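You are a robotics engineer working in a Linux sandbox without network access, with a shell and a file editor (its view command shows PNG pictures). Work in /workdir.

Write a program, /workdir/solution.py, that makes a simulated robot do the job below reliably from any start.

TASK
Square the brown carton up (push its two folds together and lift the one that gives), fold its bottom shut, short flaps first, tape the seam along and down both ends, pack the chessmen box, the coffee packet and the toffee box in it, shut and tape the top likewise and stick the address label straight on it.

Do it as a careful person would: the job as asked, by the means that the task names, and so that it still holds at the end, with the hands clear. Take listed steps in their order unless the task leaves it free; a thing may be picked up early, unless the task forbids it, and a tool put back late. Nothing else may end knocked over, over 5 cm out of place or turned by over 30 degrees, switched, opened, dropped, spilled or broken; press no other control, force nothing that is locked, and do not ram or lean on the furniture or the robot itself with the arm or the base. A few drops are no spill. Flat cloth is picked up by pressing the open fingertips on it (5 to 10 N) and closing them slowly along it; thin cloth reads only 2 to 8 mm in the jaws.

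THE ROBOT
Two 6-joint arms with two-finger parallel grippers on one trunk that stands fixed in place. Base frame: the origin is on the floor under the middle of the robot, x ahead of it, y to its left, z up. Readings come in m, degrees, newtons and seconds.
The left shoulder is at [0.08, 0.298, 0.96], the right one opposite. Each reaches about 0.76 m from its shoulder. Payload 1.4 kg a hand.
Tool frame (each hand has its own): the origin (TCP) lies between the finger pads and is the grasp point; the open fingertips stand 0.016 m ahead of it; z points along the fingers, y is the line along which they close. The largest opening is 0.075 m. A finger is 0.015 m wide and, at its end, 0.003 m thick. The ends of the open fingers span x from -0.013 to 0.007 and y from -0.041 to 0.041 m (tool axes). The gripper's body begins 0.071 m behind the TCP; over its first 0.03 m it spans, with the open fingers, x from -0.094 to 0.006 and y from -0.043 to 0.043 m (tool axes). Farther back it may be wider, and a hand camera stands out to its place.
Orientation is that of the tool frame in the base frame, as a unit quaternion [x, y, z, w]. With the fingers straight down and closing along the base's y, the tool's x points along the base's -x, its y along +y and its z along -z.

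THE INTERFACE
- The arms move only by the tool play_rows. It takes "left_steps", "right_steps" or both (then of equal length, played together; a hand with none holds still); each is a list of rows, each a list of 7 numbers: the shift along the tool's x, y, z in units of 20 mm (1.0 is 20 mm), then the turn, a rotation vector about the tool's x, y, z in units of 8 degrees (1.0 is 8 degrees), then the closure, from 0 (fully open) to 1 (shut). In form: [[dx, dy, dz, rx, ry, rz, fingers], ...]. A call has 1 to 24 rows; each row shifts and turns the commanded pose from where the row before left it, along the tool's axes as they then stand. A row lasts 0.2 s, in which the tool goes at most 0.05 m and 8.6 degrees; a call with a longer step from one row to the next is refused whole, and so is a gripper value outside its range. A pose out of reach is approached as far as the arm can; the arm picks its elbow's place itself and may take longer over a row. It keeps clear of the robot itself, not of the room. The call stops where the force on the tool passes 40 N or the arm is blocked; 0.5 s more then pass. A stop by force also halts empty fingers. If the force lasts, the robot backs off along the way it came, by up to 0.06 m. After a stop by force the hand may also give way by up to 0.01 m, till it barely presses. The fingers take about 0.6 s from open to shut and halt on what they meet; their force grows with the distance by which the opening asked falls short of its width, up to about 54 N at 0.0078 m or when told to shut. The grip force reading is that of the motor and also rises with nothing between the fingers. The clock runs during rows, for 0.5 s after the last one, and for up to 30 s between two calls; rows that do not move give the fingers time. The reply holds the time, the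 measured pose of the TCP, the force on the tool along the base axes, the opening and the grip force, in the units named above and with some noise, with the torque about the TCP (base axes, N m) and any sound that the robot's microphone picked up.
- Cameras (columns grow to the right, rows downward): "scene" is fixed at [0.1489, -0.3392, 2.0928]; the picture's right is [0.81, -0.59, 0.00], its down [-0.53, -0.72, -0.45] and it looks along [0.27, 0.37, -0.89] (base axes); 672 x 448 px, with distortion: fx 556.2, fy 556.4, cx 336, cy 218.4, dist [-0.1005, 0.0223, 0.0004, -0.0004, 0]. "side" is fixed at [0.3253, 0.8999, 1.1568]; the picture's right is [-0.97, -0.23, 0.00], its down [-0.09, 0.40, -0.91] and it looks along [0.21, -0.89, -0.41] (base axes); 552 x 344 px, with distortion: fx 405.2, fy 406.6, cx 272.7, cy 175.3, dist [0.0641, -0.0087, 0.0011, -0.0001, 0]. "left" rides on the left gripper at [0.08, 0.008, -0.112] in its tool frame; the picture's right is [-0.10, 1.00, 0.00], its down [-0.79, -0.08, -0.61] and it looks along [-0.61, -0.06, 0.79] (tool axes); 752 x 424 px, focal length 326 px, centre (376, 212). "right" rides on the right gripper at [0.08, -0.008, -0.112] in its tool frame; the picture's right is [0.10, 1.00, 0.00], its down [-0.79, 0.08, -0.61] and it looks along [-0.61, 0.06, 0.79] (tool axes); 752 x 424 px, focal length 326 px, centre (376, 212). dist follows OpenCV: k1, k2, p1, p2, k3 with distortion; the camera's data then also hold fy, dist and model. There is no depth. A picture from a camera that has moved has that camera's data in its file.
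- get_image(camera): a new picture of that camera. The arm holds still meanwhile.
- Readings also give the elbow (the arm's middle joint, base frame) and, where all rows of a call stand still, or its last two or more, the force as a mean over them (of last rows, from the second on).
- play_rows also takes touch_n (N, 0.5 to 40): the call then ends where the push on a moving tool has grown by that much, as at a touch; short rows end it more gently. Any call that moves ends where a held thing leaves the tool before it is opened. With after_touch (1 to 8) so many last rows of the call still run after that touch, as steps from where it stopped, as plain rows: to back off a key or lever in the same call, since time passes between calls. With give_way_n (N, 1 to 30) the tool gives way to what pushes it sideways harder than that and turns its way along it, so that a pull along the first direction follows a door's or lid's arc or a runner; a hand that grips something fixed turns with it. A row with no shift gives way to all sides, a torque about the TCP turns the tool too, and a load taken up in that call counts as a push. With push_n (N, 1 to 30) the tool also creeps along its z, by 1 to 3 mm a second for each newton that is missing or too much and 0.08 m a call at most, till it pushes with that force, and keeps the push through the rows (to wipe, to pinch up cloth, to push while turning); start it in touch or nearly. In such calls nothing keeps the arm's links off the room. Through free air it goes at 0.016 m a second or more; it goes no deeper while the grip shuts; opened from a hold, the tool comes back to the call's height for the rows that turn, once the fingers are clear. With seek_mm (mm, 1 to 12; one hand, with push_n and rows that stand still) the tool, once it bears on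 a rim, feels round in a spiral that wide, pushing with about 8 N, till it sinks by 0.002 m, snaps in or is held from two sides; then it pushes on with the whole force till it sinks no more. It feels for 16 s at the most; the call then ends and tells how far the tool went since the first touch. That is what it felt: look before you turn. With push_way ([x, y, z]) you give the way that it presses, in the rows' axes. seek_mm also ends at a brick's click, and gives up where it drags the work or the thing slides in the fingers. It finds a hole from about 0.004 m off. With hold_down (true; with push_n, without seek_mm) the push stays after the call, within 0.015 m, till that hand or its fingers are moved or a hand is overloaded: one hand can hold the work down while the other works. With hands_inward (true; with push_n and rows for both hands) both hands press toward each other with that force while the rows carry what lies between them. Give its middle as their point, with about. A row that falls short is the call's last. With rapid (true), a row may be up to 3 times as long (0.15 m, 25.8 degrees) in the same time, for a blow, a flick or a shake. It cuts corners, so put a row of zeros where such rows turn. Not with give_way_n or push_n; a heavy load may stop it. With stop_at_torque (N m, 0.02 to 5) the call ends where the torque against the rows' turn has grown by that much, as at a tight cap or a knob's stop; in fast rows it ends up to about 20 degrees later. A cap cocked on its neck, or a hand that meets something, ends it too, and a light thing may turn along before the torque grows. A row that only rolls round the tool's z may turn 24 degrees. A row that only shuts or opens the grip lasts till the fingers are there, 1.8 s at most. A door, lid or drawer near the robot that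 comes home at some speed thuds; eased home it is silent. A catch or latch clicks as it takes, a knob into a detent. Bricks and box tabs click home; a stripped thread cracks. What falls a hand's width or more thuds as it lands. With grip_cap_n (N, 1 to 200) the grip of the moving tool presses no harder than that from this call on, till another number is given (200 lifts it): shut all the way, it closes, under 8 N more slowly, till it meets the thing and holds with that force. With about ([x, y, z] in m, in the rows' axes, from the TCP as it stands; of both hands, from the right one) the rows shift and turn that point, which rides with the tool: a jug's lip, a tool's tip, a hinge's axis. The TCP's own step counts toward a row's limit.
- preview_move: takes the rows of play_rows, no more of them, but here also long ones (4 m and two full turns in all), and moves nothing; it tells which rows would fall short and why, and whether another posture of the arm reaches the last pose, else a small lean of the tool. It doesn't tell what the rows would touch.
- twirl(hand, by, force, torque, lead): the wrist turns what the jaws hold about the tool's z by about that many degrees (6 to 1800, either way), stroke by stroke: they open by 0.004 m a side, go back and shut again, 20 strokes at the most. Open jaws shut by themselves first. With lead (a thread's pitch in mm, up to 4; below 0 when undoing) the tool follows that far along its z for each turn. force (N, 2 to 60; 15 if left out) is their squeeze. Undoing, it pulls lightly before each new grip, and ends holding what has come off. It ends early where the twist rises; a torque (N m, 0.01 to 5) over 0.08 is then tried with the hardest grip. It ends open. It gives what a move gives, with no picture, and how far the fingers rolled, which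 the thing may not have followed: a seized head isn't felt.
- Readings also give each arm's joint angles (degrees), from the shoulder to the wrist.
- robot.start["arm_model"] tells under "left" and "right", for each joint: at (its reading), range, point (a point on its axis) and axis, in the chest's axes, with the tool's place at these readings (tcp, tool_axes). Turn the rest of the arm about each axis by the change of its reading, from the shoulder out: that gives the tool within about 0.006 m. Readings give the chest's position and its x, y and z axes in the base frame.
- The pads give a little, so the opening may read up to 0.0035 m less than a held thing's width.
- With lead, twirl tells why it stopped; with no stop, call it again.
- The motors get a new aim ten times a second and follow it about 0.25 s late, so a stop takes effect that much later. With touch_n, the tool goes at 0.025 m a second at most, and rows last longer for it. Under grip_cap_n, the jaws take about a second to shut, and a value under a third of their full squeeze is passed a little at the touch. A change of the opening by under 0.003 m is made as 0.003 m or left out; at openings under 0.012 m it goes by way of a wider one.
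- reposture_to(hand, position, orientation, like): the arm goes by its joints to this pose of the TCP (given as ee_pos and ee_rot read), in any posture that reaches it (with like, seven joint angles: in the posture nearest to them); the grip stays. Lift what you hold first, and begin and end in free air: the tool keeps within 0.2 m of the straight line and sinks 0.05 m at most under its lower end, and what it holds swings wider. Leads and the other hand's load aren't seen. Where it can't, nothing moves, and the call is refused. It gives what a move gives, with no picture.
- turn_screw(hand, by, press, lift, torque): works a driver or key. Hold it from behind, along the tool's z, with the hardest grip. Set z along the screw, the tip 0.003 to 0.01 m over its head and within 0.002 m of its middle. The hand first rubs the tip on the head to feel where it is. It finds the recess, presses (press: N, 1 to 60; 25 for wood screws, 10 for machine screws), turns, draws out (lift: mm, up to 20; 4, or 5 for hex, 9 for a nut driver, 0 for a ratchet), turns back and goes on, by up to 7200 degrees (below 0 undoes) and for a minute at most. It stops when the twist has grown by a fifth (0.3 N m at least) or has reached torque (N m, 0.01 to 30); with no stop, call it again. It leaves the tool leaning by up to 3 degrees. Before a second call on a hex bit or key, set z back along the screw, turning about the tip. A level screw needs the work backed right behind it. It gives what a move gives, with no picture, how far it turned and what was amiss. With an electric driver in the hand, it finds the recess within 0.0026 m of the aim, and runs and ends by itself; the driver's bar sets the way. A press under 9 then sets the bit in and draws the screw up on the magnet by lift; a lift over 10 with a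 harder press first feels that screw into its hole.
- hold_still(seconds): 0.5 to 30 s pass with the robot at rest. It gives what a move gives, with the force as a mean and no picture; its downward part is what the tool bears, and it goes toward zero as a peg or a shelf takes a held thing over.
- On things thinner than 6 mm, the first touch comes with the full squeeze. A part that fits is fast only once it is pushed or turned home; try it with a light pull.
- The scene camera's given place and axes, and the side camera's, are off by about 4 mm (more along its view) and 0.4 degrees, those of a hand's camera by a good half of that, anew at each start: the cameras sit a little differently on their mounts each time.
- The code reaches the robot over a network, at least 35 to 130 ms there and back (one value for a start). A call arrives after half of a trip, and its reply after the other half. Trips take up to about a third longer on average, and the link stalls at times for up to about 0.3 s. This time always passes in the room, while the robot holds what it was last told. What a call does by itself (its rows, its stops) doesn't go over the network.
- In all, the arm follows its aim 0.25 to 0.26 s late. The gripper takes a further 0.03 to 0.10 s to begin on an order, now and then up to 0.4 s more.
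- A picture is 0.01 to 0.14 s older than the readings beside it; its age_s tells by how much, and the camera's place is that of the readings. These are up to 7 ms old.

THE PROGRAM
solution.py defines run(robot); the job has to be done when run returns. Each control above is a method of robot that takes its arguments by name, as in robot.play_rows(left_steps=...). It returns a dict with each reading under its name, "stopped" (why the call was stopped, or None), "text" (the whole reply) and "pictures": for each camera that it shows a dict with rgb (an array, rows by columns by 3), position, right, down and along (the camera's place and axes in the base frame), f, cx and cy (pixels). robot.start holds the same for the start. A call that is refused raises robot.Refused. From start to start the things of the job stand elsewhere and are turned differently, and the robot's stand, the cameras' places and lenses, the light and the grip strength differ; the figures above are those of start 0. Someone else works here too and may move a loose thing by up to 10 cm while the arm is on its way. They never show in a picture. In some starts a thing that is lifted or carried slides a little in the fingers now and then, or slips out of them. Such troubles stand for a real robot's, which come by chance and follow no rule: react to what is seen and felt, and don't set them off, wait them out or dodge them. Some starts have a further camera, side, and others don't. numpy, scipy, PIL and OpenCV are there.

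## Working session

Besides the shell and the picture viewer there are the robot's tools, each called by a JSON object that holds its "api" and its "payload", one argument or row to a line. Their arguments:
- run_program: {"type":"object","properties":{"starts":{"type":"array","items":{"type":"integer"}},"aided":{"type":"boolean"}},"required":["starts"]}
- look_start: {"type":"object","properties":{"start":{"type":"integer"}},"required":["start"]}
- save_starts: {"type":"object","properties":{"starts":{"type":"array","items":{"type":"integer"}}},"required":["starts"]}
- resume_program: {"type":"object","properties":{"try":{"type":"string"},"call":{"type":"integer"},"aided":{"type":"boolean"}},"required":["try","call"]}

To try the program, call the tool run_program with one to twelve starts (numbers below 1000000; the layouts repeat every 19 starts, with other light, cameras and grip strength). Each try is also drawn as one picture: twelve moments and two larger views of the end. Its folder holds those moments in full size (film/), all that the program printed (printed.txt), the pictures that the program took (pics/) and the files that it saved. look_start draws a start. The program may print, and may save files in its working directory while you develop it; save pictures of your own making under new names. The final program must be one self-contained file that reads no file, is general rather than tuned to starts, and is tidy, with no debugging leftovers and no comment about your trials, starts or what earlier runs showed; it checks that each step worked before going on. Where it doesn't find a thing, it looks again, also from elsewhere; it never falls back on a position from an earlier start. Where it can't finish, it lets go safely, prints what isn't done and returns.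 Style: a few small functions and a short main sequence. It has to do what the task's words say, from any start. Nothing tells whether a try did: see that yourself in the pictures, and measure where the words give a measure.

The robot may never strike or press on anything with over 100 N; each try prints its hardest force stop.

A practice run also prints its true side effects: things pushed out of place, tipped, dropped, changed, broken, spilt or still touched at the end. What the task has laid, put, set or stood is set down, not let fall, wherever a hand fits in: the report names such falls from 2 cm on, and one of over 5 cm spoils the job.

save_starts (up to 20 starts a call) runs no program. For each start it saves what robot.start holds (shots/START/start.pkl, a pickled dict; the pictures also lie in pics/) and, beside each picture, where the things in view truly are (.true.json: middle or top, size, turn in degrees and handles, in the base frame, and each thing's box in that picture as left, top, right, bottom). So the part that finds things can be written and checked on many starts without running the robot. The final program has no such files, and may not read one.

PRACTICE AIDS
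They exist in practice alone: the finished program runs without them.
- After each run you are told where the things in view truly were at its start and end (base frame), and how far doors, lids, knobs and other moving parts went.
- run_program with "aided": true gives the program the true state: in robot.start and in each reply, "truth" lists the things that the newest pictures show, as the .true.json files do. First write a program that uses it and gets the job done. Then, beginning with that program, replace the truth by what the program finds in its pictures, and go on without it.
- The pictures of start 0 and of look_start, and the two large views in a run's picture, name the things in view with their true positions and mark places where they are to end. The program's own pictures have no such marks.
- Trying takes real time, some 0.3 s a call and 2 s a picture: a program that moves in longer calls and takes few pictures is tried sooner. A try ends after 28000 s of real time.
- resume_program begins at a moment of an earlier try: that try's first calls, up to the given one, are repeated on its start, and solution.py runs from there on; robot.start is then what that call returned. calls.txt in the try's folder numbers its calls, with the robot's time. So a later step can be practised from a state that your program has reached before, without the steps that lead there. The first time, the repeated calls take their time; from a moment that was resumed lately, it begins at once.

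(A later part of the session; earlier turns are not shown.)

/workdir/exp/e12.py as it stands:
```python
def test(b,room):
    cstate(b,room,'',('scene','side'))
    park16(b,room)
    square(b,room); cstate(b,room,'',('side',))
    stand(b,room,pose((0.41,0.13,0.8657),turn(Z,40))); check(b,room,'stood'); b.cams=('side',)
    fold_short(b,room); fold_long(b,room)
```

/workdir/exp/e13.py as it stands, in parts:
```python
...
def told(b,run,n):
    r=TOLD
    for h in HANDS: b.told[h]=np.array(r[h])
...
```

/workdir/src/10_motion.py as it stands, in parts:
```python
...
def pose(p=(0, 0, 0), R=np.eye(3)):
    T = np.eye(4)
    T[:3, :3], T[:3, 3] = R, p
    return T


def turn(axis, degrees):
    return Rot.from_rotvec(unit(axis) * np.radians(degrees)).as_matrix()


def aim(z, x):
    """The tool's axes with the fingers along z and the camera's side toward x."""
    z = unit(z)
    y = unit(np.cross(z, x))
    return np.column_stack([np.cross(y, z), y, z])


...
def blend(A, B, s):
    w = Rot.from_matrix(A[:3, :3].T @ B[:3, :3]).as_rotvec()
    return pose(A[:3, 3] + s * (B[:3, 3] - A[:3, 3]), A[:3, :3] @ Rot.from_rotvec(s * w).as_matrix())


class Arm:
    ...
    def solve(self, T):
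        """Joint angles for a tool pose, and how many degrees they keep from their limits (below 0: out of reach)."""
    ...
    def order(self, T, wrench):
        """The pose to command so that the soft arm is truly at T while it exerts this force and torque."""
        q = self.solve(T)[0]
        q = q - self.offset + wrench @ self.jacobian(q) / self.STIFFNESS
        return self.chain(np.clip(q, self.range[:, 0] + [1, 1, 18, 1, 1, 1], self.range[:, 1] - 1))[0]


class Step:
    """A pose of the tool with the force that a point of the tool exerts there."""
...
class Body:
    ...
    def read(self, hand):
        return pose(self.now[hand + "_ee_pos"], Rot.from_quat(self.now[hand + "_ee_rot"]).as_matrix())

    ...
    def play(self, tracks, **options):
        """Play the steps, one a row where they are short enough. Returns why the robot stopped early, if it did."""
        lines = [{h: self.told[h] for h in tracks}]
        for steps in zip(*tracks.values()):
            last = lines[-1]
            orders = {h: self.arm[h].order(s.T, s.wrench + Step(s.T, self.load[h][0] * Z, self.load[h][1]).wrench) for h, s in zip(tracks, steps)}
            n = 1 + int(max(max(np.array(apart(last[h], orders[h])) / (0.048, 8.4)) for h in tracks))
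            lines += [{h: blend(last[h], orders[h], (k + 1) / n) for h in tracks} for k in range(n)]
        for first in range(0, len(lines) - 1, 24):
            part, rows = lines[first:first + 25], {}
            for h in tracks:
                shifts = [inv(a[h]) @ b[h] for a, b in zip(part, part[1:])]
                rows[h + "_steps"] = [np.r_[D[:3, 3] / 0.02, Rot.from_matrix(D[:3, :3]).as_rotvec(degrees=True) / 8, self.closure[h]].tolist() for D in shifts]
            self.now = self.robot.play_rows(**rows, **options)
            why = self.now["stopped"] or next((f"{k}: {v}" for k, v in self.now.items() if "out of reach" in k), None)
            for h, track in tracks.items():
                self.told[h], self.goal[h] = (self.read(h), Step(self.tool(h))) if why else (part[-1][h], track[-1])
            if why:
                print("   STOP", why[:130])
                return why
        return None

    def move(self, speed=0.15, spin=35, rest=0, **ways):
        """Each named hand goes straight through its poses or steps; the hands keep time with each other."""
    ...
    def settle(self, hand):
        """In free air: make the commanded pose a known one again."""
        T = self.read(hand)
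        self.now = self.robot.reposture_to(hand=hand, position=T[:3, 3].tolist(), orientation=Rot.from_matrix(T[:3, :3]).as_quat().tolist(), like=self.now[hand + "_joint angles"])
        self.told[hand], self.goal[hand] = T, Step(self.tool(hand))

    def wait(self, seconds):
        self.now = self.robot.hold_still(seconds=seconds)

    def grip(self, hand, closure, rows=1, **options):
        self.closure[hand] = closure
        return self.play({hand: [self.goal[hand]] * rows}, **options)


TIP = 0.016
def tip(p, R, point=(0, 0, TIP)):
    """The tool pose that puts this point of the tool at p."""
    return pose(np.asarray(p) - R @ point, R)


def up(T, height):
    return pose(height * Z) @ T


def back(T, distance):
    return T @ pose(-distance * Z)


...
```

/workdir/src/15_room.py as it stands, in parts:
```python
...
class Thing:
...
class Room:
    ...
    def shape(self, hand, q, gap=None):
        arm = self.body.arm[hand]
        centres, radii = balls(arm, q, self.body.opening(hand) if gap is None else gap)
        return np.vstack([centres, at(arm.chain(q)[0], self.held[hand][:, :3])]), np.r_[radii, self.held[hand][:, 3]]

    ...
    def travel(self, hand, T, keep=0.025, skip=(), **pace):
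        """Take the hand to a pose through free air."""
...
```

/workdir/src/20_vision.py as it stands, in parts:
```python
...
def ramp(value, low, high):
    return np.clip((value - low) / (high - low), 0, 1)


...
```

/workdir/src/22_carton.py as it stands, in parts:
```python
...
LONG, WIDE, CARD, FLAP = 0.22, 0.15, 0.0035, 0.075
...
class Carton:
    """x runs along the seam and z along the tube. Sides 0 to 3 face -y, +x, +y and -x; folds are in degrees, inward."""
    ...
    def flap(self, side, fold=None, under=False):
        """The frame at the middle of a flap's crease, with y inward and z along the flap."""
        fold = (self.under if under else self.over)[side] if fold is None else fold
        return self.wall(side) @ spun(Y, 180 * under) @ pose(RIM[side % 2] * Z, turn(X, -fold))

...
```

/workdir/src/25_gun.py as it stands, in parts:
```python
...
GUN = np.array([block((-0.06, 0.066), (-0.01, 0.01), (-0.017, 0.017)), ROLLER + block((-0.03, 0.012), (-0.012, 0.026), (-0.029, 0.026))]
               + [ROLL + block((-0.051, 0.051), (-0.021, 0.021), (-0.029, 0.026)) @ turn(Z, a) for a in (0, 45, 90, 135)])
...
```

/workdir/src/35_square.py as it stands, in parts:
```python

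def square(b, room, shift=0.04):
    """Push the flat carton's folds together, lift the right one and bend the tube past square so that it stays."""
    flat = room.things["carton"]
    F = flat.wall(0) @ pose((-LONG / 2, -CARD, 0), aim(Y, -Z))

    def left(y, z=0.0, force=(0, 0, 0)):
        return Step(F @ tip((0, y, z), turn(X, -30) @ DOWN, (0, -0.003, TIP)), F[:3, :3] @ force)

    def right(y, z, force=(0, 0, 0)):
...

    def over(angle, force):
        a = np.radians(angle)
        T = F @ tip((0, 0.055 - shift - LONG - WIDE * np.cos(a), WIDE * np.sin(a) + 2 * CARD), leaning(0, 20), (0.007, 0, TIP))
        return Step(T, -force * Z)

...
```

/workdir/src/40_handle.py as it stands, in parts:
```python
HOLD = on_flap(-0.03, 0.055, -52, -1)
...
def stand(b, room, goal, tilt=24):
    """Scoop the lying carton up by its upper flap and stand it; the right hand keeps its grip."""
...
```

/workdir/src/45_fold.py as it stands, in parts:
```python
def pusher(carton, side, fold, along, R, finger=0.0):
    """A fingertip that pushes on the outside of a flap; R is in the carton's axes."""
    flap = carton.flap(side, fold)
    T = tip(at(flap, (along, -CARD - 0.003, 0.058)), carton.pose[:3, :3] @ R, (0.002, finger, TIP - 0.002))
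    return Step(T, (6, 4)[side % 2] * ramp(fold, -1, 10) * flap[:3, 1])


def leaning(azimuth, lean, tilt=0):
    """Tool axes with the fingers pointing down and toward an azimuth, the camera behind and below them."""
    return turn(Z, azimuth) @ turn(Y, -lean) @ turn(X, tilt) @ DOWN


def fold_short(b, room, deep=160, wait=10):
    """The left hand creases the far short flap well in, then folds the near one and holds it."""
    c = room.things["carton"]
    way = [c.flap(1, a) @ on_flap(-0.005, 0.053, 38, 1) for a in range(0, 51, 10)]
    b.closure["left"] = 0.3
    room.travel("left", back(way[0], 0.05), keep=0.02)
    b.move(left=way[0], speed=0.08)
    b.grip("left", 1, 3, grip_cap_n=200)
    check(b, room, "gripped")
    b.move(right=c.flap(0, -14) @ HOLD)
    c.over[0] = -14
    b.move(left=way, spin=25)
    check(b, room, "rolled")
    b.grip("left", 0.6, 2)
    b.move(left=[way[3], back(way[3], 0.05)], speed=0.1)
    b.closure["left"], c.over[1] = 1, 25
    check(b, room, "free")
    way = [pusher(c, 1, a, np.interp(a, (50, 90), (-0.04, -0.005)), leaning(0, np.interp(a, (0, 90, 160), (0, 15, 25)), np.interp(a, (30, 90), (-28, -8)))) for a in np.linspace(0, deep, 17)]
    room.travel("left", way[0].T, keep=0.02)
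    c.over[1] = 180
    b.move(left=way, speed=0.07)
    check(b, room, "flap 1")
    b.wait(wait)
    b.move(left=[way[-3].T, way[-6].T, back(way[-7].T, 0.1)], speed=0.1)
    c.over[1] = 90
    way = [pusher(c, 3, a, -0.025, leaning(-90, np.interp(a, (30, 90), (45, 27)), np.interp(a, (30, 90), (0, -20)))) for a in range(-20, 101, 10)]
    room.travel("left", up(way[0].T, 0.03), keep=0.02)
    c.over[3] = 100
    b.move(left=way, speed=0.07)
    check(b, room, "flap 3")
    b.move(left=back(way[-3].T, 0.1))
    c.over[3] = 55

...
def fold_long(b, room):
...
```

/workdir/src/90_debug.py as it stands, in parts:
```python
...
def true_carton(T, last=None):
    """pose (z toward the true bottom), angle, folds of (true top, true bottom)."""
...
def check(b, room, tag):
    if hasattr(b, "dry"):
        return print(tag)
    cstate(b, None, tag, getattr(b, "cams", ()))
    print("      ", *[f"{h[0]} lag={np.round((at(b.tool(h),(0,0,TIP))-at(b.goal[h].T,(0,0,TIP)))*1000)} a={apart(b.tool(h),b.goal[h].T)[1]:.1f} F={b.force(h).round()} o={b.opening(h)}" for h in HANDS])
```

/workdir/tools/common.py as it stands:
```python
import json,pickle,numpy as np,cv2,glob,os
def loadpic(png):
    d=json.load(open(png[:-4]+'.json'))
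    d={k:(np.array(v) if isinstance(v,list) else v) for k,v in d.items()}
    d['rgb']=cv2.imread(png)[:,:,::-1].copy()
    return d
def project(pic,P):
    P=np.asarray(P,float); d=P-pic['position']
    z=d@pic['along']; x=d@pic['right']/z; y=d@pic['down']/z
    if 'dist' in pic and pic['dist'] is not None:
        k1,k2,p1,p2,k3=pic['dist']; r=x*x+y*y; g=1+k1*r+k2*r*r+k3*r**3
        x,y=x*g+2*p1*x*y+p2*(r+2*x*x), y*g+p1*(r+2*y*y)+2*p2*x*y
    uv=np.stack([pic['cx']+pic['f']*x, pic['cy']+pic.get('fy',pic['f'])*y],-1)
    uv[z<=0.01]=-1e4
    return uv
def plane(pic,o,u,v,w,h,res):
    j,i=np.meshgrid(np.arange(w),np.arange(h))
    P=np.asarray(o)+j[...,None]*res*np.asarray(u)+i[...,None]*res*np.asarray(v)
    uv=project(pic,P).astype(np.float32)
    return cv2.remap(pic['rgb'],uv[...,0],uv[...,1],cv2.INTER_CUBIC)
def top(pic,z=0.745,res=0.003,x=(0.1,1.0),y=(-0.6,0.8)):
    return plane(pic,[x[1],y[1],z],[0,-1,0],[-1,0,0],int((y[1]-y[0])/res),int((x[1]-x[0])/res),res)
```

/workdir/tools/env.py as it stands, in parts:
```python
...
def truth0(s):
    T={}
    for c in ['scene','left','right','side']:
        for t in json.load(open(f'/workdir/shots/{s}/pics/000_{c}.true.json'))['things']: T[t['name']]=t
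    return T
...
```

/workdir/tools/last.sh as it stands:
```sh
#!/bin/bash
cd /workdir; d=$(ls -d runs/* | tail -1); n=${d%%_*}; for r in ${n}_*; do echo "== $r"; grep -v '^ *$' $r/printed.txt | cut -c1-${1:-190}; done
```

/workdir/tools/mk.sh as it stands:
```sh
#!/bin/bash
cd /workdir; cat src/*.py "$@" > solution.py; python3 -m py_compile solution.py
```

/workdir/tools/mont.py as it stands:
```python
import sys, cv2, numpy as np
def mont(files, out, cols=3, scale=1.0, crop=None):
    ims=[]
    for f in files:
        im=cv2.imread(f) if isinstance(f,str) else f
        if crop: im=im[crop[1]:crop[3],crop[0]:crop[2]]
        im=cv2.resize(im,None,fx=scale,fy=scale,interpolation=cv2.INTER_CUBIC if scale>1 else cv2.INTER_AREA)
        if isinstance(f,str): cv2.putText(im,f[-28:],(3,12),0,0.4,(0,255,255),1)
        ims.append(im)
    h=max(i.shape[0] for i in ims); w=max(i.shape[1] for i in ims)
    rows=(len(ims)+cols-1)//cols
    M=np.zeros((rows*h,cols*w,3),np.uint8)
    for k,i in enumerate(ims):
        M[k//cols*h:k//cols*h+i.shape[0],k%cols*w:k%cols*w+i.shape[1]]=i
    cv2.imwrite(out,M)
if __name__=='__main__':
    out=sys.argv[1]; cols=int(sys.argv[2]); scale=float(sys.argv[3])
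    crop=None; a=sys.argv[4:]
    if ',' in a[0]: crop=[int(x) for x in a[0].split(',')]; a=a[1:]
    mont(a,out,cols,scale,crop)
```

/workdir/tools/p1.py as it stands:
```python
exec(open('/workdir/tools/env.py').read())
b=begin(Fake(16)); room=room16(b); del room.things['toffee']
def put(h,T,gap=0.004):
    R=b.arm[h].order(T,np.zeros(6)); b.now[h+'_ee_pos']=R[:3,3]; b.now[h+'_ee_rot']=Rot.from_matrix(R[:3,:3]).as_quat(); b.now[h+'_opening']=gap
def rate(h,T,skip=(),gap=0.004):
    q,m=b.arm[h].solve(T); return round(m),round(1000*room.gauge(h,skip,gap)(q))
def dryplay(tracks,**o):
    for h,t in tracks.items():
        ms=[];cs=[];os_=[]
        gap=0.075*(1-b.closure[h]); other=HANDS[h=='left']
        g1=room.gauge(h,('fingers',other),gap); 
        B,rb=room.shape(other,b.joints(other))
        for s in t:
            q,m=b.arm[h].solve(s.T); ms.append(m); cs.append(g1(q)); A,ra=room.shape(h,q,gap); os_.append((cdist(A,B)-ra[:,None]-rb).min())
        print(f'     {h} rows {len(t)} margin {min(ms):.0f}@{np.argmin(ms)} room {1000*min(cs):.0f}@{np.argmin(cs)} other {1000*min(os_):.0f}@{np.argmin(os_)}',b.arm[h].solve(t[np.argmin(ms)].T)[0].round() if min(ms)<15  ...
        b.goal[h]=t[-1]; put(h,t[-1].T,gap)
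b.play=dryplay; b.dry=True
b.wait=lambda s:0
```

```bash
cd /workdir && cat tools/env.py exp/sq.py; cat > /tmp/a.py <<'E'
exec(open('/workdir/tools/p1.py').read())
T={t['name']:t for t in truth0(16).values()} if isinstance(truth0(16),dict) else {t['name']:t for t in truth0(16)}
P,a,f=true_carton(T); room.things['carton']=Carton(P,a,*f)
room.things['gun']=Thing(pose((0.33,0.62,0.769),turn(Z,-35)),GUN)
square(b,room)
E
python3 /tmp/a.py; tools/last.sh | head -30
```

```text
import sys,glob; sys.path.insert(0,'/workdir/tools')
from common import *
from mont import mont
for f in sorted(glob.glob('/workdir/src/*.py')): exec(compile(open(f).read(),f,'exec'))
class Fake:
    Refused=ValueError
    def __init__(s,n): s.start=pickle.load(open(f'/workdir/shots/{n}/start.pkl','rb'))
def truth0(s):
    T={}
    for c in ['scene','left','right','side']:
        for t in json.load(open(f'/workdir/shots/{s}/pics/000_{c}.true.json'))['things']: T[t['name']]=t
    return T
def line(im,pic,P,col=(0,255,0),closed=True,s=1):
    P=np.array(P); 
    if closed: P=np.vstack([P,P[:1]])
    for a,c in zip(P,P[1:]):
        uv=project(pic,np.linspace(a,c,12))
        for u,v in zip(uv,uv[1:]):
            if abs(u).max()<3000 and abs(v).max()<3000: cv2.line(im,tuple((((u+.5)*s-.5)*16).astype(int)),tuple((((v+.5)*s-.5)*16).astype(int)),col,1,cv2.LINE_AA,4)
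def rect(t,z=None):
    T=pose(t['centre'],turn(Z,t['yaw'])); a,c,h=np.array(t['size'])/2
    return at(T,[[a,c,h],[-a,c,h],[-a,-c,h],[a,-c,h]])
def draw(view,boxes,col=(0,255,0),im=None,local=False):
    if im is None: im=np.clip(view.rgb[:,:,::-1]*(0.6+0.4*view.free[...,None]),0,255).astype(np.uint8).copy()
    B=boxes if local else view.local(boxes)
    w,n=outline(view,B,2)
    for u in view.pixels(w@B.reshape(-1,3)):
        if 0<=u[0]<im.shape[1]-1 and 0<=u[1]<im.shape[0]-1: im[int(round(u[1])),int(round(u[0]))]=col
    return im
def rd(r,h): return pose(r[h+'_ee_pos'],Rot.from_quat(r[h+'_ee_rot']).as_matrix())
def jq(r,h): return np.array(r[h+'_joint angles'])[[0,1,3,4,5,6]]
def vec(T): return np.r_[T[:3,3]*1000,np.degrees(Rot.from_matrix(T[:3,:3]).as_rotvec())]
def flat0(s):
    T=truth0(s)
    return true_carton(T)[0]
def runpics(run,cam=None):
    """Views of a run's own pictures, hand cameras corrected by begin()'s offsets."""
    d=sorted(glob.glob(f'/workdir/runs/{run}*'))[0]; b=begin(Fake(16)); out=[]
    files=[f for f in sorted(glob.glob(d+'/pics/*.png'),key=lambda f:int(os.path.basename(f).split('_')[0])) if '/000_' not in f]
    L=pickle.load(open(d+'/log.pkl','rb')); files=files[-sum(r['name']=='get_image' for r in L):]
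    for r in L:
        if 'left_ee_pos' in r: b.now=r
        if r['name']=='get_image':
            f=files.pop(0); p=loadpic(f); c=r['args']['camera']
            if c in HANDS:
                T=b.tool(c)@inv(b.read(c))@View(p).given; p.update(position=T[:3,3],right=T[:3,0],down=T[:3,1],along=T[:3,2])
            p.update(file=f,cam=c,now=b.now,truth={t['name']:t for t in r.get('truth') or []})
            if cam in(None,c): out.append(p)
    return out
def square16(b,room):
    gap=0.0114
    b.closure.update(left=1,right=1-gap/0.075)
    RR=turn(X,30)@DOWN; RL=turn(X,-30)@DOWN
    eL=(0,-0.003,TIP); eR=(0,0.003+gap/2,TIP)
    room.travel('left',tip((0.425,0.308,0.76),RL)); room.travel('right',tip((0.425,-0.085,0.76),RR))
    L=lambda y,F=0,d=0,z=0.74: Step(tip((0.425,y,z),RL,eL),(0,-F,-d)); R=lambda y,F=0,d=0,dz=0: Step(tip((0.425,y,0.745+dz),RR,eR),(0,F,-d))
    b.move(left=L(0.304,0,3),right=R(-0.078),speed=0.03)
    b.move(right=R(-0.064),speed=0.03)
    for F,d,dz in ((7,2,0),(8,0,0.015),(11,0,0.015),(14,0,0.015),(18,0,0.015),(22,0,0.015)):
        b.move(left=L(0.302,F,3),right=R(-0.067,F,d,dz),speed=0.03); T=state(b,F,())
        if T['brown carton left wall']['now']>4: break
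    else:
        show(b); assert 0
    def both(t,F):
        c,s=np.cos(np.radians(t)),np.sin(np.radians(t))
        C=np.array([0.425,-0.068,0.7435+0.15*s+0.006]); A=np.array([0.425,-0.068+0.22+0.15*c,0.7445+0.006]); d=unit(C-A)
        return Step(tip(A,RL,eL),F*d),Step(tip(C,RR,eR),-F*d)
    w=[both(t,F if t<10 else 9 if t<20 else 5 if t<40 else 3) for t in (8,12,16,20,30,40,50,60,70,80,90,100)]
    b.move(left=[x[0] for x in w],right=[x[1] for x in w],speed=0.08)
    def one(t,F):
        c,s=np.cos(np.radians(t)),np.sin(np.radians(t))
        return Step(tip((0.425,-0.094-0.15*c,0.7435+0.15*s),RR,eR),F)
    b.move(right=one(105,(0,2,-8)),speed=0.06); cstate(b,room)
    b.move(left=[tip((0.425,0.17,0.78),RL),tip((0.38,0.3,0.88),RL)])
    b.move(right=[one(t,(0,0,-7)) for t in range(110,136,5)],speed=0.08); cstate(b,room)
    b.move(right=[one(t,(0,0,-2)) for t in range(135,84,-5)]+[tip((0.425,-0.12,0.93),RR)],speed=0.08)
    return cstate(b,room)

def G(h,c,phi,tilt,roll,out=-0.001,F=8,yaw=0):
    s=S[h]; W=turn(Z,yaw)
    return Step(tip(np.array(c)+s*(0.1135+out)*W@Y,W@turn(Y,-phi)@turn(X,-s*tilt)@DOWN@turn(Z,s*roll)),-s*F*W@Y)
     left rows 8 margin 19@0 room 48@7 other 471@0 
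     right rows 16 margin 11@0 room 50@15 other 330@15 [-29.   8.  95.  77.  85. -29.]
     left rows 6 margin 37@0 room 38@5 other 323@4 
     right rows 6 margin 57@0 room 37@2 other 308@4 
     left rows 2 margin 41@0 room 38@0 other 308@0 
     right rows 2 margin 60@0 room 41@0 other 308@0 
pushed
     left rows 4 margin 41@0 room 38@0 other 308@0 
     right rows 4 margin 57@3 room 52@0 other 309@0 
(7, 17)
     left rows 10 margin 40@6 room 38@0 other 302@9 
     right rows 10 margin 48@9 room 57@0 other 295@9 
(30, 6)
     left rows 15 margin 40@0 room 40@12 other 261@12 
     right rows 15 margin 19@14 room 105@0 other 156@14 
(100, 4)
     left rows 7 margin 44@6 room 40@0 other 157@0 
     right rows 7 margin -35@6 room 175@0 other 134@6 [ 50.  69.  14.  84. 105.  48.]
     right rows 3 margin -39@2 room 182@2 other 131@2 [ 50.  69.  14.  84. 105.  48.]
on top
     left rows 8 margin -1@7 room 57@0 other 131@0 [-26.  50.  56.  88.  63. -30.]
     right rows 7 margin -103@6 room 131@6 other 191@6 [ 55.  75.  14.  79. 106.  53.]
over
     right rows 15 margin -103@0 room 131@0 other 191@0 [ 55.  75.  14.  79. 106.  53.]
square
== runs/039_start16
 #2 c=[0.425 0.115 0.746] yaw=-90 z=[-1.  0. -0.] a=2 un=[0. 0. 0. 0.] ov=[ 0. -0.  0.  0.]
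[48, 31, 28, 28]
grip #5 l tip=[0.4542 0.4144 0.75  ] lag=[-0.2  1.5  0. ] a=0.2 F=[-1.  -0.8  1.2] o=0.022 m=48
carry #6 l tip=[0.3587 0.5979 0.7893] lag=[-4.1  0.9 -0.7] a=1.2 F=[-2.1 -3.2 -4.3] o=0.022 m=32
   gun {'centre': [0.414, 0.582, 0.806], 'yaw': -34.0, 'tilt': 1, 'foot_top_z': [0.774, 0.837], 'handles': [[0.327, 0.621, 0.807]]}
   gun {'centre': [0.417, 0.582, 0.769], 'yaw': -35.0, 'tilt': 0, 'foot_top_z': [0.74, 0.798], 'handles': [[0.33, 0.621, 0.769]]}
pushed #15 c=[0.425 0.119 0.746] yaw=-90 z=[-1. -0. -0.] a=2 un=[ 0. -0.  0.  0.] ov=[ 0. -0.  0.  0.]
       l lag=[-1. -3.  0.] a=0.7 F=[ 0.  8. -0.] o=0.0 r lag=[2. 7. 4.] a=1.7 F=[ 6. -6.  2.] o=0.0749
(7, 17) #16 c=[0.424 0.119 0.754] yaw=-89 z=[-1.   -0.01 -0.  ] a=8 un=[-0. -0.  0.  0.] ov=[ 0. -0.  0.  0.]
       l lag=[-4. -7.  3.] a=1.8 F=[ 3. 18.  1.] o=0.0 r lag=[ 3. 10.  5.] a=2.5 F=[  6. -15.  -2.] o=0.0749
(30, 6) #17 c=[0.424 0.121 0.782] yaw=-90 z=[-1.   -0.   -0.02] a=12 un=[-0. -0.  0.  0.] ov=[ 0. -0.  0.  0.]
       l lag=[-1.  1. -1.] a=0.5 F=[ 6.  9. -4.] o=0.0 r lag=[ 2. -0. -2.] a=0.8 F=[ 5. -5.  0.] o=0.0749
(100, 4) #18 c=[0.423 0.158 0.824] yaw=-91 z=[-1.    0.01 -0.  ] a=106 un=[-0. -0.  0.  4.] ov=[ 0. -0.  0.  0.]
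       l lag=[-0. -1.  1.] a=0.7 F=[ 3.  4. -3.] o=0.0 r lag=[1. 1. 2.] a=0.4 F=[-7. -9.  0.] o=0.0749
on top #20 c=[0.423 0.163 0.816] yaw=-92 z=[-1.    0.03 -0.  ] a=106 un=[ 0. -0.  0.  4.] ov=[ 0. -0.  0.  0.]
       l lag=[ 3.  8. -5.] a=2.3 F=[ 2.  6. -3.] o=0.0 r lag=[-18. -15. -23.] a=0.9 F=[-3. -2. 26.] o=0.0745
   STOP stopped in row 7 (right hand): the force on the tool passed its limit at 51 N (the readings are from after the stop); the commande
over #22 c=[0.412 0.129 0.796] yaw=-91 z=[-1.    0.02  0.  ] a=135 un=[ 0. -0.  0.  4.] ov=[ 0. -0.  0.  0.]
       l lag=[ 8.  4. -2.] a=2.2 F=[-0. -0.  0.] o=0.0 r lag=[0. 0. 0.] a=0.0 F=[-1. -2. 15.] o=0.0745
   STOP stopped in row 4 (right hand): the force on the tool passed its limit at 45 N (the readings are from after the stop); the commande
square #24 c=[0.413 0.13  0.796] yaw=-91 z=[-1.    0.02  0.  ] a=135 un=[0. 0. 0. 4.] ov=[0. 0. 0. 0.]
       l lag=[ 8.  4. -2.] a=2.2 F=[-4. -2. -1.] o=0.0 r lag=[0. 0. 0.] a=0.0 F=[-1. -2. 14.] o=0.0745
 #25 c=[0.413 0.13  0.796] yaw=-91 z=[-1.    0.02 -0.  ] a=135 un=[0. 0. 0. 4.] ov=[0. 0. 0. 0.]
   STOP right hand out of reach, approached as far as the arm can: row 23 (row 23: the arm would meet the robot's body; short by 0.019 m a
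stood #33 c=[0.37  0.127 0.881] yaw=38 z=[0.12 0.09 0.99] a=91 un=[-0.  1.  0.  0.] ov=[ 2. -2.  1.  0.]
       l lag=[ 8.  4. -2.] a=2.2 F=[-2. -1.  0.] o=0.0 r lag=[ 8.  5. 17.] a=3.6 F=[-5. -6.  8.] o=0.0029
gripped #37 c=[0.356 0.096 0.886] yaw=36 z=[0.12 0.07 0.99] a=119 un=[ 6. -1.  1.  0.] ov=[  4. -15.   1.   0.]
       l lag=[ -7. -18.   5.] a=5.8 F=[-8. -2.  9.] o=0.0097 r lag=[14.  2. 17.] a=4.5 F=[ 3. -1.  8.] o=0.0029
   STOP left hand out of reach, approached as far as the arm can: row 6 (row 6: the arm would meet the other arm; short by 0.005 m and 4.0
```

```bash
cd /workdir && python3 - <<'E'
s=open('src/35_square.py').read()
a=s.index('    def over(angle, force):')
s=s[:a]+'''    def over(angle, force, roll):
        a = np.radians(angle)
        R = leaning(45 * ramp(roll, 0.2, 1), 32 + 18 * roll, 12 - 17 * ramp(roll, 0, 0.5))
        T = F @ tip((0, 0.065 - shift - LONG - WIDE * np.cos(a), WIDE * np.sin(a) + 2 * CARD), R, (0.007, 0.0375, TIP))
        return Step(T, -force * Z, (0, 0.0375, TIP))

    b.move(left=left(0.004 - shift, 0.01), right=over(100, 0, 0), speed=0.06)
    b.move(right=over(102, 8, 0))
    check(b, room, "on top")
    b.move(left=[left(0.02 - shift, 0.04), left(0.2 - shift, 0.13)])
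    b.move(right=[over(a, 8, (a - 102) / 33) for a in range(105, 136, 5)], speed=0.08)
    check(b, room, "over")
    b.wait(20)
    b.move(right=[over(a, 3, 1) for a in range(135, 89, -5)] + [up(over(90, 0, 1).T, 0.04)], speed=0.08)
    room.things["carton"] = Carton(F @ pose((0, -shift - LONG / 2, WIDE / 2 + CARD), aim(-X, -Y)))
    check(b, room, "square")
'''
s=s.replace('shift=0.04','shift=0.08')
open('src/35_square.py','w').write(s)
s=open('src/10_motion.py').read()
s=s.replace('''                print("   STOP", why[:130])
''','''                print("   STOP", why[:130])
                assert options or getattr(self, "lenient", 0)
''')
open('src/10_motion.py','w').write(s)
E
cat >> /tmp/a.py <<'E'
stand(b,room,pose((0.41,0.13,0.8657),turn(Z,40))); fold_short(b,room); fold_long(b,room)
E
python3 /tmp/a.py | tail -n +13
```

```text
(30, 6)
     left rows 15 margin 41@0 room 39@12 other 227@12 
     right rows 15 margin 32@14 room 99@0 other 156@14 
(100, 4)
     left rows 7 margin 48@6 room 39@0 other 157@0 
     right rows 7 margin 36@0 room 172@0 other 148@6 
     right rows 3 margin 56@2 room 172@2 other 142@2 
on top
     left rows 9 margin 1@8 room 54@0 other 147@0 [-28.  52.  57.  86.  64. -31.]
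     right rows 12 margin 50@1 room 105@11 other 223@5 
over
     right rows 15 margin 70@10 room 105@0 other 237@0 
square
     right rows 16 margin 12@15 room 47@9 other 287@6 [ 68.   8. 163. -67. 103. -67.]
     right rows 6 margin 14@0 room 25@5 other 321@5 [ 67.  11. 161. -67. 102. -67.]
     right rows 2 margin 21@0 room 13@0 other 328@0 
     right rows 10 margin 22@0 room 8@1 other 299@9 
     right rows 4 margin 42@0 room 63@0 other 301@0 
     right rows 25 margin 44@0 room 82@0 other 278@7 
     right rows 3 margin 73@0 room 82@2 other 321@0 
     left rows 12 margin 3@0 room 55@11 other 117@11 [-24.  49.  57.  85.  64. -32.]
     left rows 4 margin 36@0 room 34@3 other 99@3 
     left rows 3 margin 43@0 room 19@0 other 107@0 
gripped
     right rows 2 margin 75@1 room 9@0 other 117@0 
     left rows 11 margin 42@10 room 8@9 other 56@10 
rolled
     left rows 2 margin 42@0 room 8@0 other 53@0 
     left rows 6 margin 47@0 room 8@0 other 57@0 
free
     left rows 20 margin 16@17 room 44@19 other 88@0 
     left rows 22 margin 26@0 room 10@21 other 60@13 
flap 1
     left rows 10 margin 15@9 room 18@0 other 59@5 
     left rows 17 margin 5@1 room 44@16 other 65@8 [ 21.  20.  62.  83. 100.  59.]
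     left rows 16 margin 37@14 room 0@15 other 59@14 
flap 3
     left rows 5 margin 17@4 room 2@0 other 69@0 
     left rows 10 margin 18@0 room 52@9 other 142@0 
     right rows 2 margin 75@0 room 10@0 other 122@1 
     right rows 2 margin 76@1 room 12@1 other 111@1 
     right rows 7 margin 58@6 room 1@6 other 111@0 
astride
     left rows 14 margin 35@0 room 34@13 other 32@13 
flap 2
     left rows 24 margin 36@0 room 31@19 other 32@0 
again
     right rows 4 margin 63@0 room 2@0 other 136@1 
     right rows 4 margin 67@3 room 25@2 other 61@3 
     right rows 22 margin 50@21 room 15@15 other 28@17 
flap 0
     left rows 7 margin 44@6 room 37@0 other 43@0 
held
```

```bash
cd /workdir && sed -i 's/left(0.2 - shift, 0.13)/left(0.2 - shift, 0.11)/' src/35_square.py && tools/mk.sh exp/gun.py exp/e12.py
```

```text
(no output)
```

{"api": "run_program", "payload": {
  "starts": [16],
  "aided": true
}}

```text
start 16: the program ran to its end; ended at 155 s after 67 calls; force stops 0; side effects: parcel back is still touched; parcel back top is still touched; parcel back bottom is still touched; picture: runs/040_start16/film.png
truly, at the start (base frame, m): brown carton middle [0.425, 0.19, 0.742], turned -90.0 degrees; chessmen box middle [0.528, -0.234, 0.761], turned 90.0 degrees; brown carton inside top [0.38, 0.19, 0.818], turned -90.0 degrees; coffee packet middle [0.655, -0.317, 0.76], turned -19.0 degrees; toffee box middle [0.601, 0.009, 0.757], turned 64.0 degrees; address label middle [0.355, -0.255, 0.815], turned -90.0 degrees; brown carton front bottom flap middle [0.336, 0.19, 0.742], turned to 0.0 degrees (shut 90.0, open 0.0); brown carton back bottom flap middle [0.336, 0.04, 0.751], turned to 0.0 degrees (shut 90.0, open 0.0); brown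 carton left bottom flap middle [0.34, 0.225, 0.748], turned to 0.0 degrees (shut 90.0, open 0.0); brown carton right bottom flap middle [0.34, 0.005, 0.744], turned to -0.0 degrees (shut 90.0, open 0.0); brown carton back wall middle [0.425, 0.04, 0.751], turned to 178.0 degrees (shut 90.0, open 0.0); brown carton left wall middle [0.425, 0.225, 0.748], turned to 2.0 degrees (shut 90.0, open 0.0); brown carton right wall middle [0.425, 0.005, 0.744], turned to 2.0 degrees (shut 90.0, open 0.0); brown carton front top flap middle [0.514, 0.19, 0.742], turned to 0.0 degrees (shut 90.0, open 0.0); brown carton back top flap middle [0.514, 0.04, 0.751], turned to 0.0 degrees (shut 90.0, open 0.0); brown carton left top flap middle [0.51, 0.225, 0.748], turned to 0.0 degrees (shut 90.0, open 0.0)
truly, at the end (base frame, m): brown carton middle [0.539, 0.239, 0.827], turned -170.0 degrees; chessmen box middle [0.528, -0.234, 0.761], turned 90.0 degrees; brown carton inside top [0.536, 0.223, 0.914], turned -170.0 degrees; coffee packet middle [0.655, -0.317, 0.76], turned -19.0 degrees; toffee box middle [0.601, 0.009, 0.757], turned 64.0 degrees; address label middle [0.355, -0.255, 0.815], turned -90.0 degrees; brown carton back bottom flap middle [0.417, 0.217, 0.957], turned to -7.9 degrees (shut 90.0, open 0.0); brown carton back wall middle [0.432, 0.155, 0.896], turned to 140.4 degrees (shut 90.0, open 0.0); brown carton back top flap middle [0.448, 0.09, 0.837], turned to 3.6 degrees (shut 90.0, open 0.0); brown carton right wall middle [0.376, 0.178, 0.853], turned to 39.6 degrees (shut 90.0, open 0.0); brown carton right top flap middle [0.391, 0.115, 0.798], turned to -0.8 degrees (shut 90.0, open 0.0); brown carton right bottom flap middle [0.361, 0.242, 0.907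], turned to -1.4 degrees (shut 90.0, open 0.0); brown carton front bottom flap middle [0.523, 0.315, 0.863], turned to -34.6 degrees (shut 90.0, open 0.0); brown carton left bottom flap middle [0.572, 0.282, 0.916], turned to 17.4 degrees (shut 90.0, open 0.0); brown carton front top flap middle [0.554, 0.172, 0.771], turned to 2.4 degrees (shut 90.0, open 0.0); brown carton left wall middle [0.595, 0.216, 0.869], turned to 39.6 degrees (shut 90.0, open 0.0)
truly, parts that move: brown carton front bottom flap turns from 90 (shut) to 0 (open) degrees: 0 at the start, -71 to 0.2 on the way, -34.6 at the end; brown carton back bottom flap turns from 90 (shut) to 0 (open) degrees: 0 at the start, -15.7 to 0.6 on the way, -7.9 at the end; brown carton left bottom flap turns from 90 (shut) to 0 (open) degrees: 0 at the start, 0 to 51.9 on the way, 17.4 at the end; brown carton right bottom flap turns from 90 (shut) to 0 (open) degrees: -0 at the start, -10.6 to 16.3 on the way, -1.4 at the end; brown carton back wall turns from 90 (shut) to 0 (open) degrees: 178 at the start, 45 to 178 on the way, 140.4 at the end; brown carton left wall turns from 90 (shut) to 0 (open) degrees: 2 at the start, 2 to 135 on the way, 39.6 at the end; brown carton right wall turns from 90 (shut) to 0 (open) degrees: 2 at the start, 2 to 135 on the way, 39.6 at the end; brown carton front top flap turns from 90 (shut) to 0 (open) degrees: 0 at the start, -9 to 4.5 on the way, 2.4 at the end
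```

```bash
cd /workdir && tools/last.sh | tail -n +14
```

```text
(100, 4) #18 c=[0.423 0.12  0.824] yaw=-91 z=[-1.    0.02 -0.  ] a=105 un=[ 0. -0.  0.  4.] ov=[ 0. -0.  0.  0.]
       l lag=[-0. -0.  1.] a=0.6 F=[ 3.  5. -2.] o=0.0 r lag=[0. 2. 2.] a=0.6 F=[-4. -6.  2.] o=0.0749
on top #20 c=[0.423 0.117 0.817] yaw=-91 z=[-1.    0.02 -0.  ] a=100 un=[ 0. -0.  0.  2.] ov=[ 0. -0.  0.  0.]
       l lag=[ 0.  1. -0.] a=0.5 F=[1. 0. 0.] o=0.0 r lag=[ 6. -4.  1.] a=3.1 F=[-2. -1. 13.] o=0.0749
over #22 c=[0.413 0.135 0.796] yaw=-84 z=[-0.99 -0.11 -0.  ] a=135 un=[ 0. -0.  0.  1.] ov=[ 0. -0.  0.  0.]
       l lag=[1. 0. 1.] a=0.3 F=[-3. -1. -1.] o=0.0 r lag=[-2. -3. -7.] a=1.1 F=[-1.  0. 10.] o=0.0749
square #24 c=[0.419 0.086 0.819] yaw=-84 z=[-0.99 -0.11 -0.  ] a=92 un=[0. 0. 0. 1.] ov=[0. 0. 0. 0.]
       l lag=[1. 0. 1.] a=0.3 F=[-2. -2.  0.] o=0.0 r lag=[ 2. -0. -1.] a=0.1 F=[ 0. -0. -2.] o=0.0749
 #25 c=[0.419 0.085 0.819] yaw=-84 z=[-0.99 -0.11 -0.  ] a=92 un=[0. 0. 0. 1.] ov=[0. 0. 0. 0.]
stood #33 c=[0.407 0.13  0.871] yaw=40 z=[0.02 0.03 1.  ] a=89 un=[0. 1. 0. 0.] ov=[ 0. -0.  0.  0.]
       l lag=[1. 0. 1.] a=0.3 F=[-0.  0. -0.] o=0.0 r lag=[ 1. -0.  1.] a=0.6 F=[2. 3. 2.] o=0.0025
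gripped #37 c=[0.406 0.128 0.871] yaw=40 z=[0.03 0.03 1.  ] a=91 un=[0. 1. 0. 0.] ov=[0. 2. 0. 0.]
       l lag=[-1.  1.  0.] a=0.3 F=[-2. -0.  0.] o=0.0025 r lag=[ 1. -0.  0.] a=0.5 F=[0. 0. 1.] o=0.0025
rolled #40 c=[0.409 0.127 0.87 ] yaw=41 z=[0.03 0.02 1.  ] a=90 un=[1. 1. 1. 0.] ov=[-11.  52.   0.   0.]
       l lag=[-1.  0. -1.] a=0.4 F=[1. 0. 2.] o=0.0025 r lag=[ 2. -1.  0.] a=1.8 F=[-1. -1. -1.] o=0.0029
free #43 c=[0.403 0.132 0.88 ] yaw=41 z=[ 0.12 -0.07  0.99] a=90 un=[-1.  1.  1.  0.] ov=[-5. 23. -1.  0.]
       l lag=[ 2. -1.  0.] a=0.2 F=[ 3. -1.  0.] o=0.0295 r lag=[ 1. -1. -0.] a=1.0 F=[-1. -2.  0.] o=0.0025
flap 1 #46 c=[0.388 0.093 0.869] yaw=40 z=[0.03 0.02 1.  ] a=119 un=[19. -7. -1.  0.] ov=[-13.  27.  -1.   0.]
       l lag=[27.  9. 16.] a=7.1 F=[ 3.  3. 14.] o=0.0 r lag=[ 2. -4. -3.] a=1.1 F=[ 0. -2. -1.] o=0.0029
flap 3 #51 c=[0.468 0.145 0.869] yaw=42 z=[ 0.06 -0.03  1.  ] a=38 un=[10. -7. -1. -6.] ov=[-8. 10. -6. 10.]
       l lag=[ 4. -0.  3.] a=1.4 F=[-0.  1.  9.] o=0.0 r lag=[ 0. -3. -3.] a=1.8 F=[-1. -2. -1.] o=0.0029
astride #57 c=[0.42  0.148 0.866] yaw=40 z=[ 0. -0.  1.] a=74 un=[ 3. -7.  4. -1.] ov=[-2. 15. -2. 16.]
       l lag=[-1. -0.  2.] a=0.4 F=[-0.  1.  1.] o=0.0 r lag=[26. 24. 45.] a=11.3 F=[ 2. -2. 14.] o=0.0274
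flap 2 #59 c=[0.432 0.134 0.865] yaw=40 z=[ 0.01 -0.01  1.  ] a=74 un=[16. -7. -9. -2.] ov=[-2. 17. -2. 15.]
       l lag=[  6. -15.  21.] a=5.5 F=[-12.   1.  28.] o=0.0 r lag=[36. 12. 44.] a=12.2 F=[ 5. -5. 13.] o=0.027
again #61 c=[0.489 0.13  0.87 ] yaw=17 z=[-0.04  0.02  1.  ] a=40 un=[ 6. -7. -2. -2.] ov=[-11.  17. -71.   1.]
       l lag=[-3. -4. -3.] a=1.1 F=[ 2. -2. 16.] o=0.0 r lag=[20. 24. 36.] a=9.9 F=[-0.  1. 12.] o=0.0277
flap 0 #65 c=[0.489 0.173 0.865] yaw=5 z=[-0.09  0.58  0.81] a=30 un=[ 3. -7.  4. -1.] ov=[-16.  17. -35. -11.]
       l lag=[-34.  15. -37.] a=12.2 F=[-0.  1. -0.] o=0.0 r lag=[-20. -38. -58.] a=14.6 F=[-2. -3.  6.] o=0.0745
held #67 c=[0.485 0.197 0.861] yaw=-170 z=[-0.18  0.75  0.64] a=40 un=[ 2. -1.  4. -7.] ov=[-35.  -1.  -8.  17.]
       l lag=[-0.  1. -1.] a=0.7 F=[-3. -2. -3.] o=0.0 r lag=[-22. -40. -60.] a=15.6 F=[-2. -2.  3.] o=0.0745
```

```bash
cd /workdir && d=$(ls -d runs/* | tail -1); ls $d/pics | grep png | tr '\n' ' '; cat tools/mont.py | head -30; python3 - <<'E'
import cv2,glob,numpy as np
d=sorted(glob.glob('runs/*'))[-1]
f=sorted(x for x in glob.glob(d+'/pics/*side.png') if '/000_' not in x)[2:8]
ims=[cv2.resize(cv2.imread(x)[60:260,190:430],None,fx=2,fy=2,interpolation=cv2.INTER_CUBIC) for x in f]
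cv2.imwrite('v/a.png',np.vstack([np.hstack(ims[:3]),np.hstack(ims[3:6])]))
E
```

```text
000_left.png 000_right.png 000_scene.png 000_side.png 001_scene.png 002_side.png 008_side.png 013_side.png 032_side.png 048_side.png 052_side.png 055_side.png 059_side.png 066_side.png 073_side.png 076_side.png 078_side.png 083_side.png 085_side.png import sys, cv2, numpy as np
def mont(files, out, cols=3, scale=1.0, crop=None):
    ims=[]
    for f in files:
        im=cv2.imread(f) if isinstance(f,str) else f
        if crop: im=im[crop[1]:crop[3],crop[0]:crop[2]]
        im=cv2.resize(im,None,fx=scale,fy=scale,interpolation=cv2.INTER_CUBIC if scale>1 else cv2.INTER_AREA)
        if isinstance(f,str): cv2.putText(im,f[-28:],(3,12),0,0.4,(0,255,255),1)
        ims.append(im)
    h=max(i.shape[0] for i in ims); w=max(i.shape[1] for i in ims)
    rows=(len(ims)+cols-1)//cols
    M=np.zeros((rows*h,cols*w,3),np.uint8)
    for k,i in enumerate(ims):
        M[k//cols*h:k//cols*h+i.shape[0],k%cols*w:k%cols*w+i.shape[1]]=i
    cv2.imwrite(out,M)
if __name__=='__main__':
    out=sys.argv[1]; cols=int(sys.argv[2]); scale=float(sys.argv[3])
    crop=None; a=sys.argv[4:]
    if ',' in a[0]: crop=[int(x) for x in a[0].split(',')]; a=a[1:]
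    mont(a,out,cols,scale,crop)
```

View /workdir/v/a.png

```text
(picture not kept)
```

```bash
cd /workdir && python3 - <<'E'
s=open('src/45_fold.py').read()
a=s.index('    b.move(right=c.flap(0, -14) @ HOLD)'); e=s.index('    c.over[1] = 90')
s=s[:a]+'''    upright, aside = c.flap(0, 0) @ HOLD, c.flap(0, -12) @ HOLD
    b.move(left=way, right=[blend(upright, aside, s) for s in np.linspace(0, 1, 6)], spin=25)
    check(b, room, "rolled")
    b.move(left=way[3], right=upright)
    b.grip("left", 0.6, 2)
    b.move(left=back(way[3], 0.05), speed=0.1)
    b.closure["left"], c.over[1] = 1, 25
    check(b, room, "free")
    folds = np.linspace(0, deep, 17)
    way = [pusher(c, 1, a, np.interp(a, (50, 90), (-0.04, -0.005)), leaning(0, np.interp(a, (0, 90, 160), (0, 15, 25)), np.interp(a, (30, 90), (-28, -8)))) for a in folds]
    room.travel("left", way[0].T, keep=0.02)
    c.over[1] = 180
    b.move(left=way, right=[blend(upright, aside, ramp(a, 80, 120)) for a in folds], speed=0.07)
    check(b, room, "flap 1")
    b.wait(wait)
    b.move(left=[way[-3].T, way[-6].T, back(way[-7].T, 0.1)], right=[aside, upright], speed=0.1)
'''+s[e:]
open('src/45_fold.py','w').write(s)
s=open('tools/p1.py').read()
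s=s.replace("""        for s in t:
""","""        for k,s in enumerate(t):
            if other in tracks: B,rb=room.shape(other,b.arm[other].solve(tracks[other][k].T)[0],0.075*(1-b.closure[other]))
""")
open('tools/p1.py','w').write(s)
E
python3 /tmp/a.py | sed -n '/gripped/,/astride/p'
cat > exp/e14.py <<'E'
FIRST=33
def test(b,room):
    room.things['gun']=Thing(pose((0.33,0.62,0.769),turn(Z,-35)),GUN)
    b.settle('left')
    c=room.things['carton']=Carton(pose((0.41,0.13,0.8657),turn(Z,40)))
    b.goal['right']=Step(c.flap(0,0)@HOLD); b.told['right']=b.arm['right'].order(b.goal['right'].T,np.zeros(6))
    b.cams=('side',)
    fold_short(b,room); fold_long(b,room)
E
tools/mk.sh exp/e14.py
```

```text
gripped
     left rows 11 margin 42@10 room 8@9 other 53@10 
     right rows 11 margin 75@10 room 9@6 other 53@10 
rolled
     left rows 3 margin 47@0 room 8@0 other 44@2 
     right rows 3 margin 75@0 room 10@0 other 44@2 
     left rows 2 margin 58@0 room 18@0 other 44@0 
     left rows 3 margin 57@2 room 23@0 other 42@1 
free
     left rows 21 margin 24@4 room 44@20 other 47@0 
     left rows 22 margin 26@0 room 10@21 other 27@8 
     right rows 22 margin 75@17 room 9@15 other 27@8 
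flap 1
     left rows 10 margin 15@9 room 18@0 other 28@6 
     right rows 10 margin 75@0 room 9@2 other 28@6 
     left rows 17 margin 16@0 room 44@16 other 24@7 
     left rows 16 margin 37@14 room 0@15 other 25@11 
flap 3
     left rows 5 margin 17@4 room 2@0 other 34@0 
     left rows 10 margin 18@0 room 52@9 other 102@0 
     right rows 1 margin 76@0 room 11@0 other 122@0 
     right rows 2 margin 76@1 room 12@1 other 111@1 
     right rows 7 margin 58@6 room 1@6 other 111@0 
astride
```

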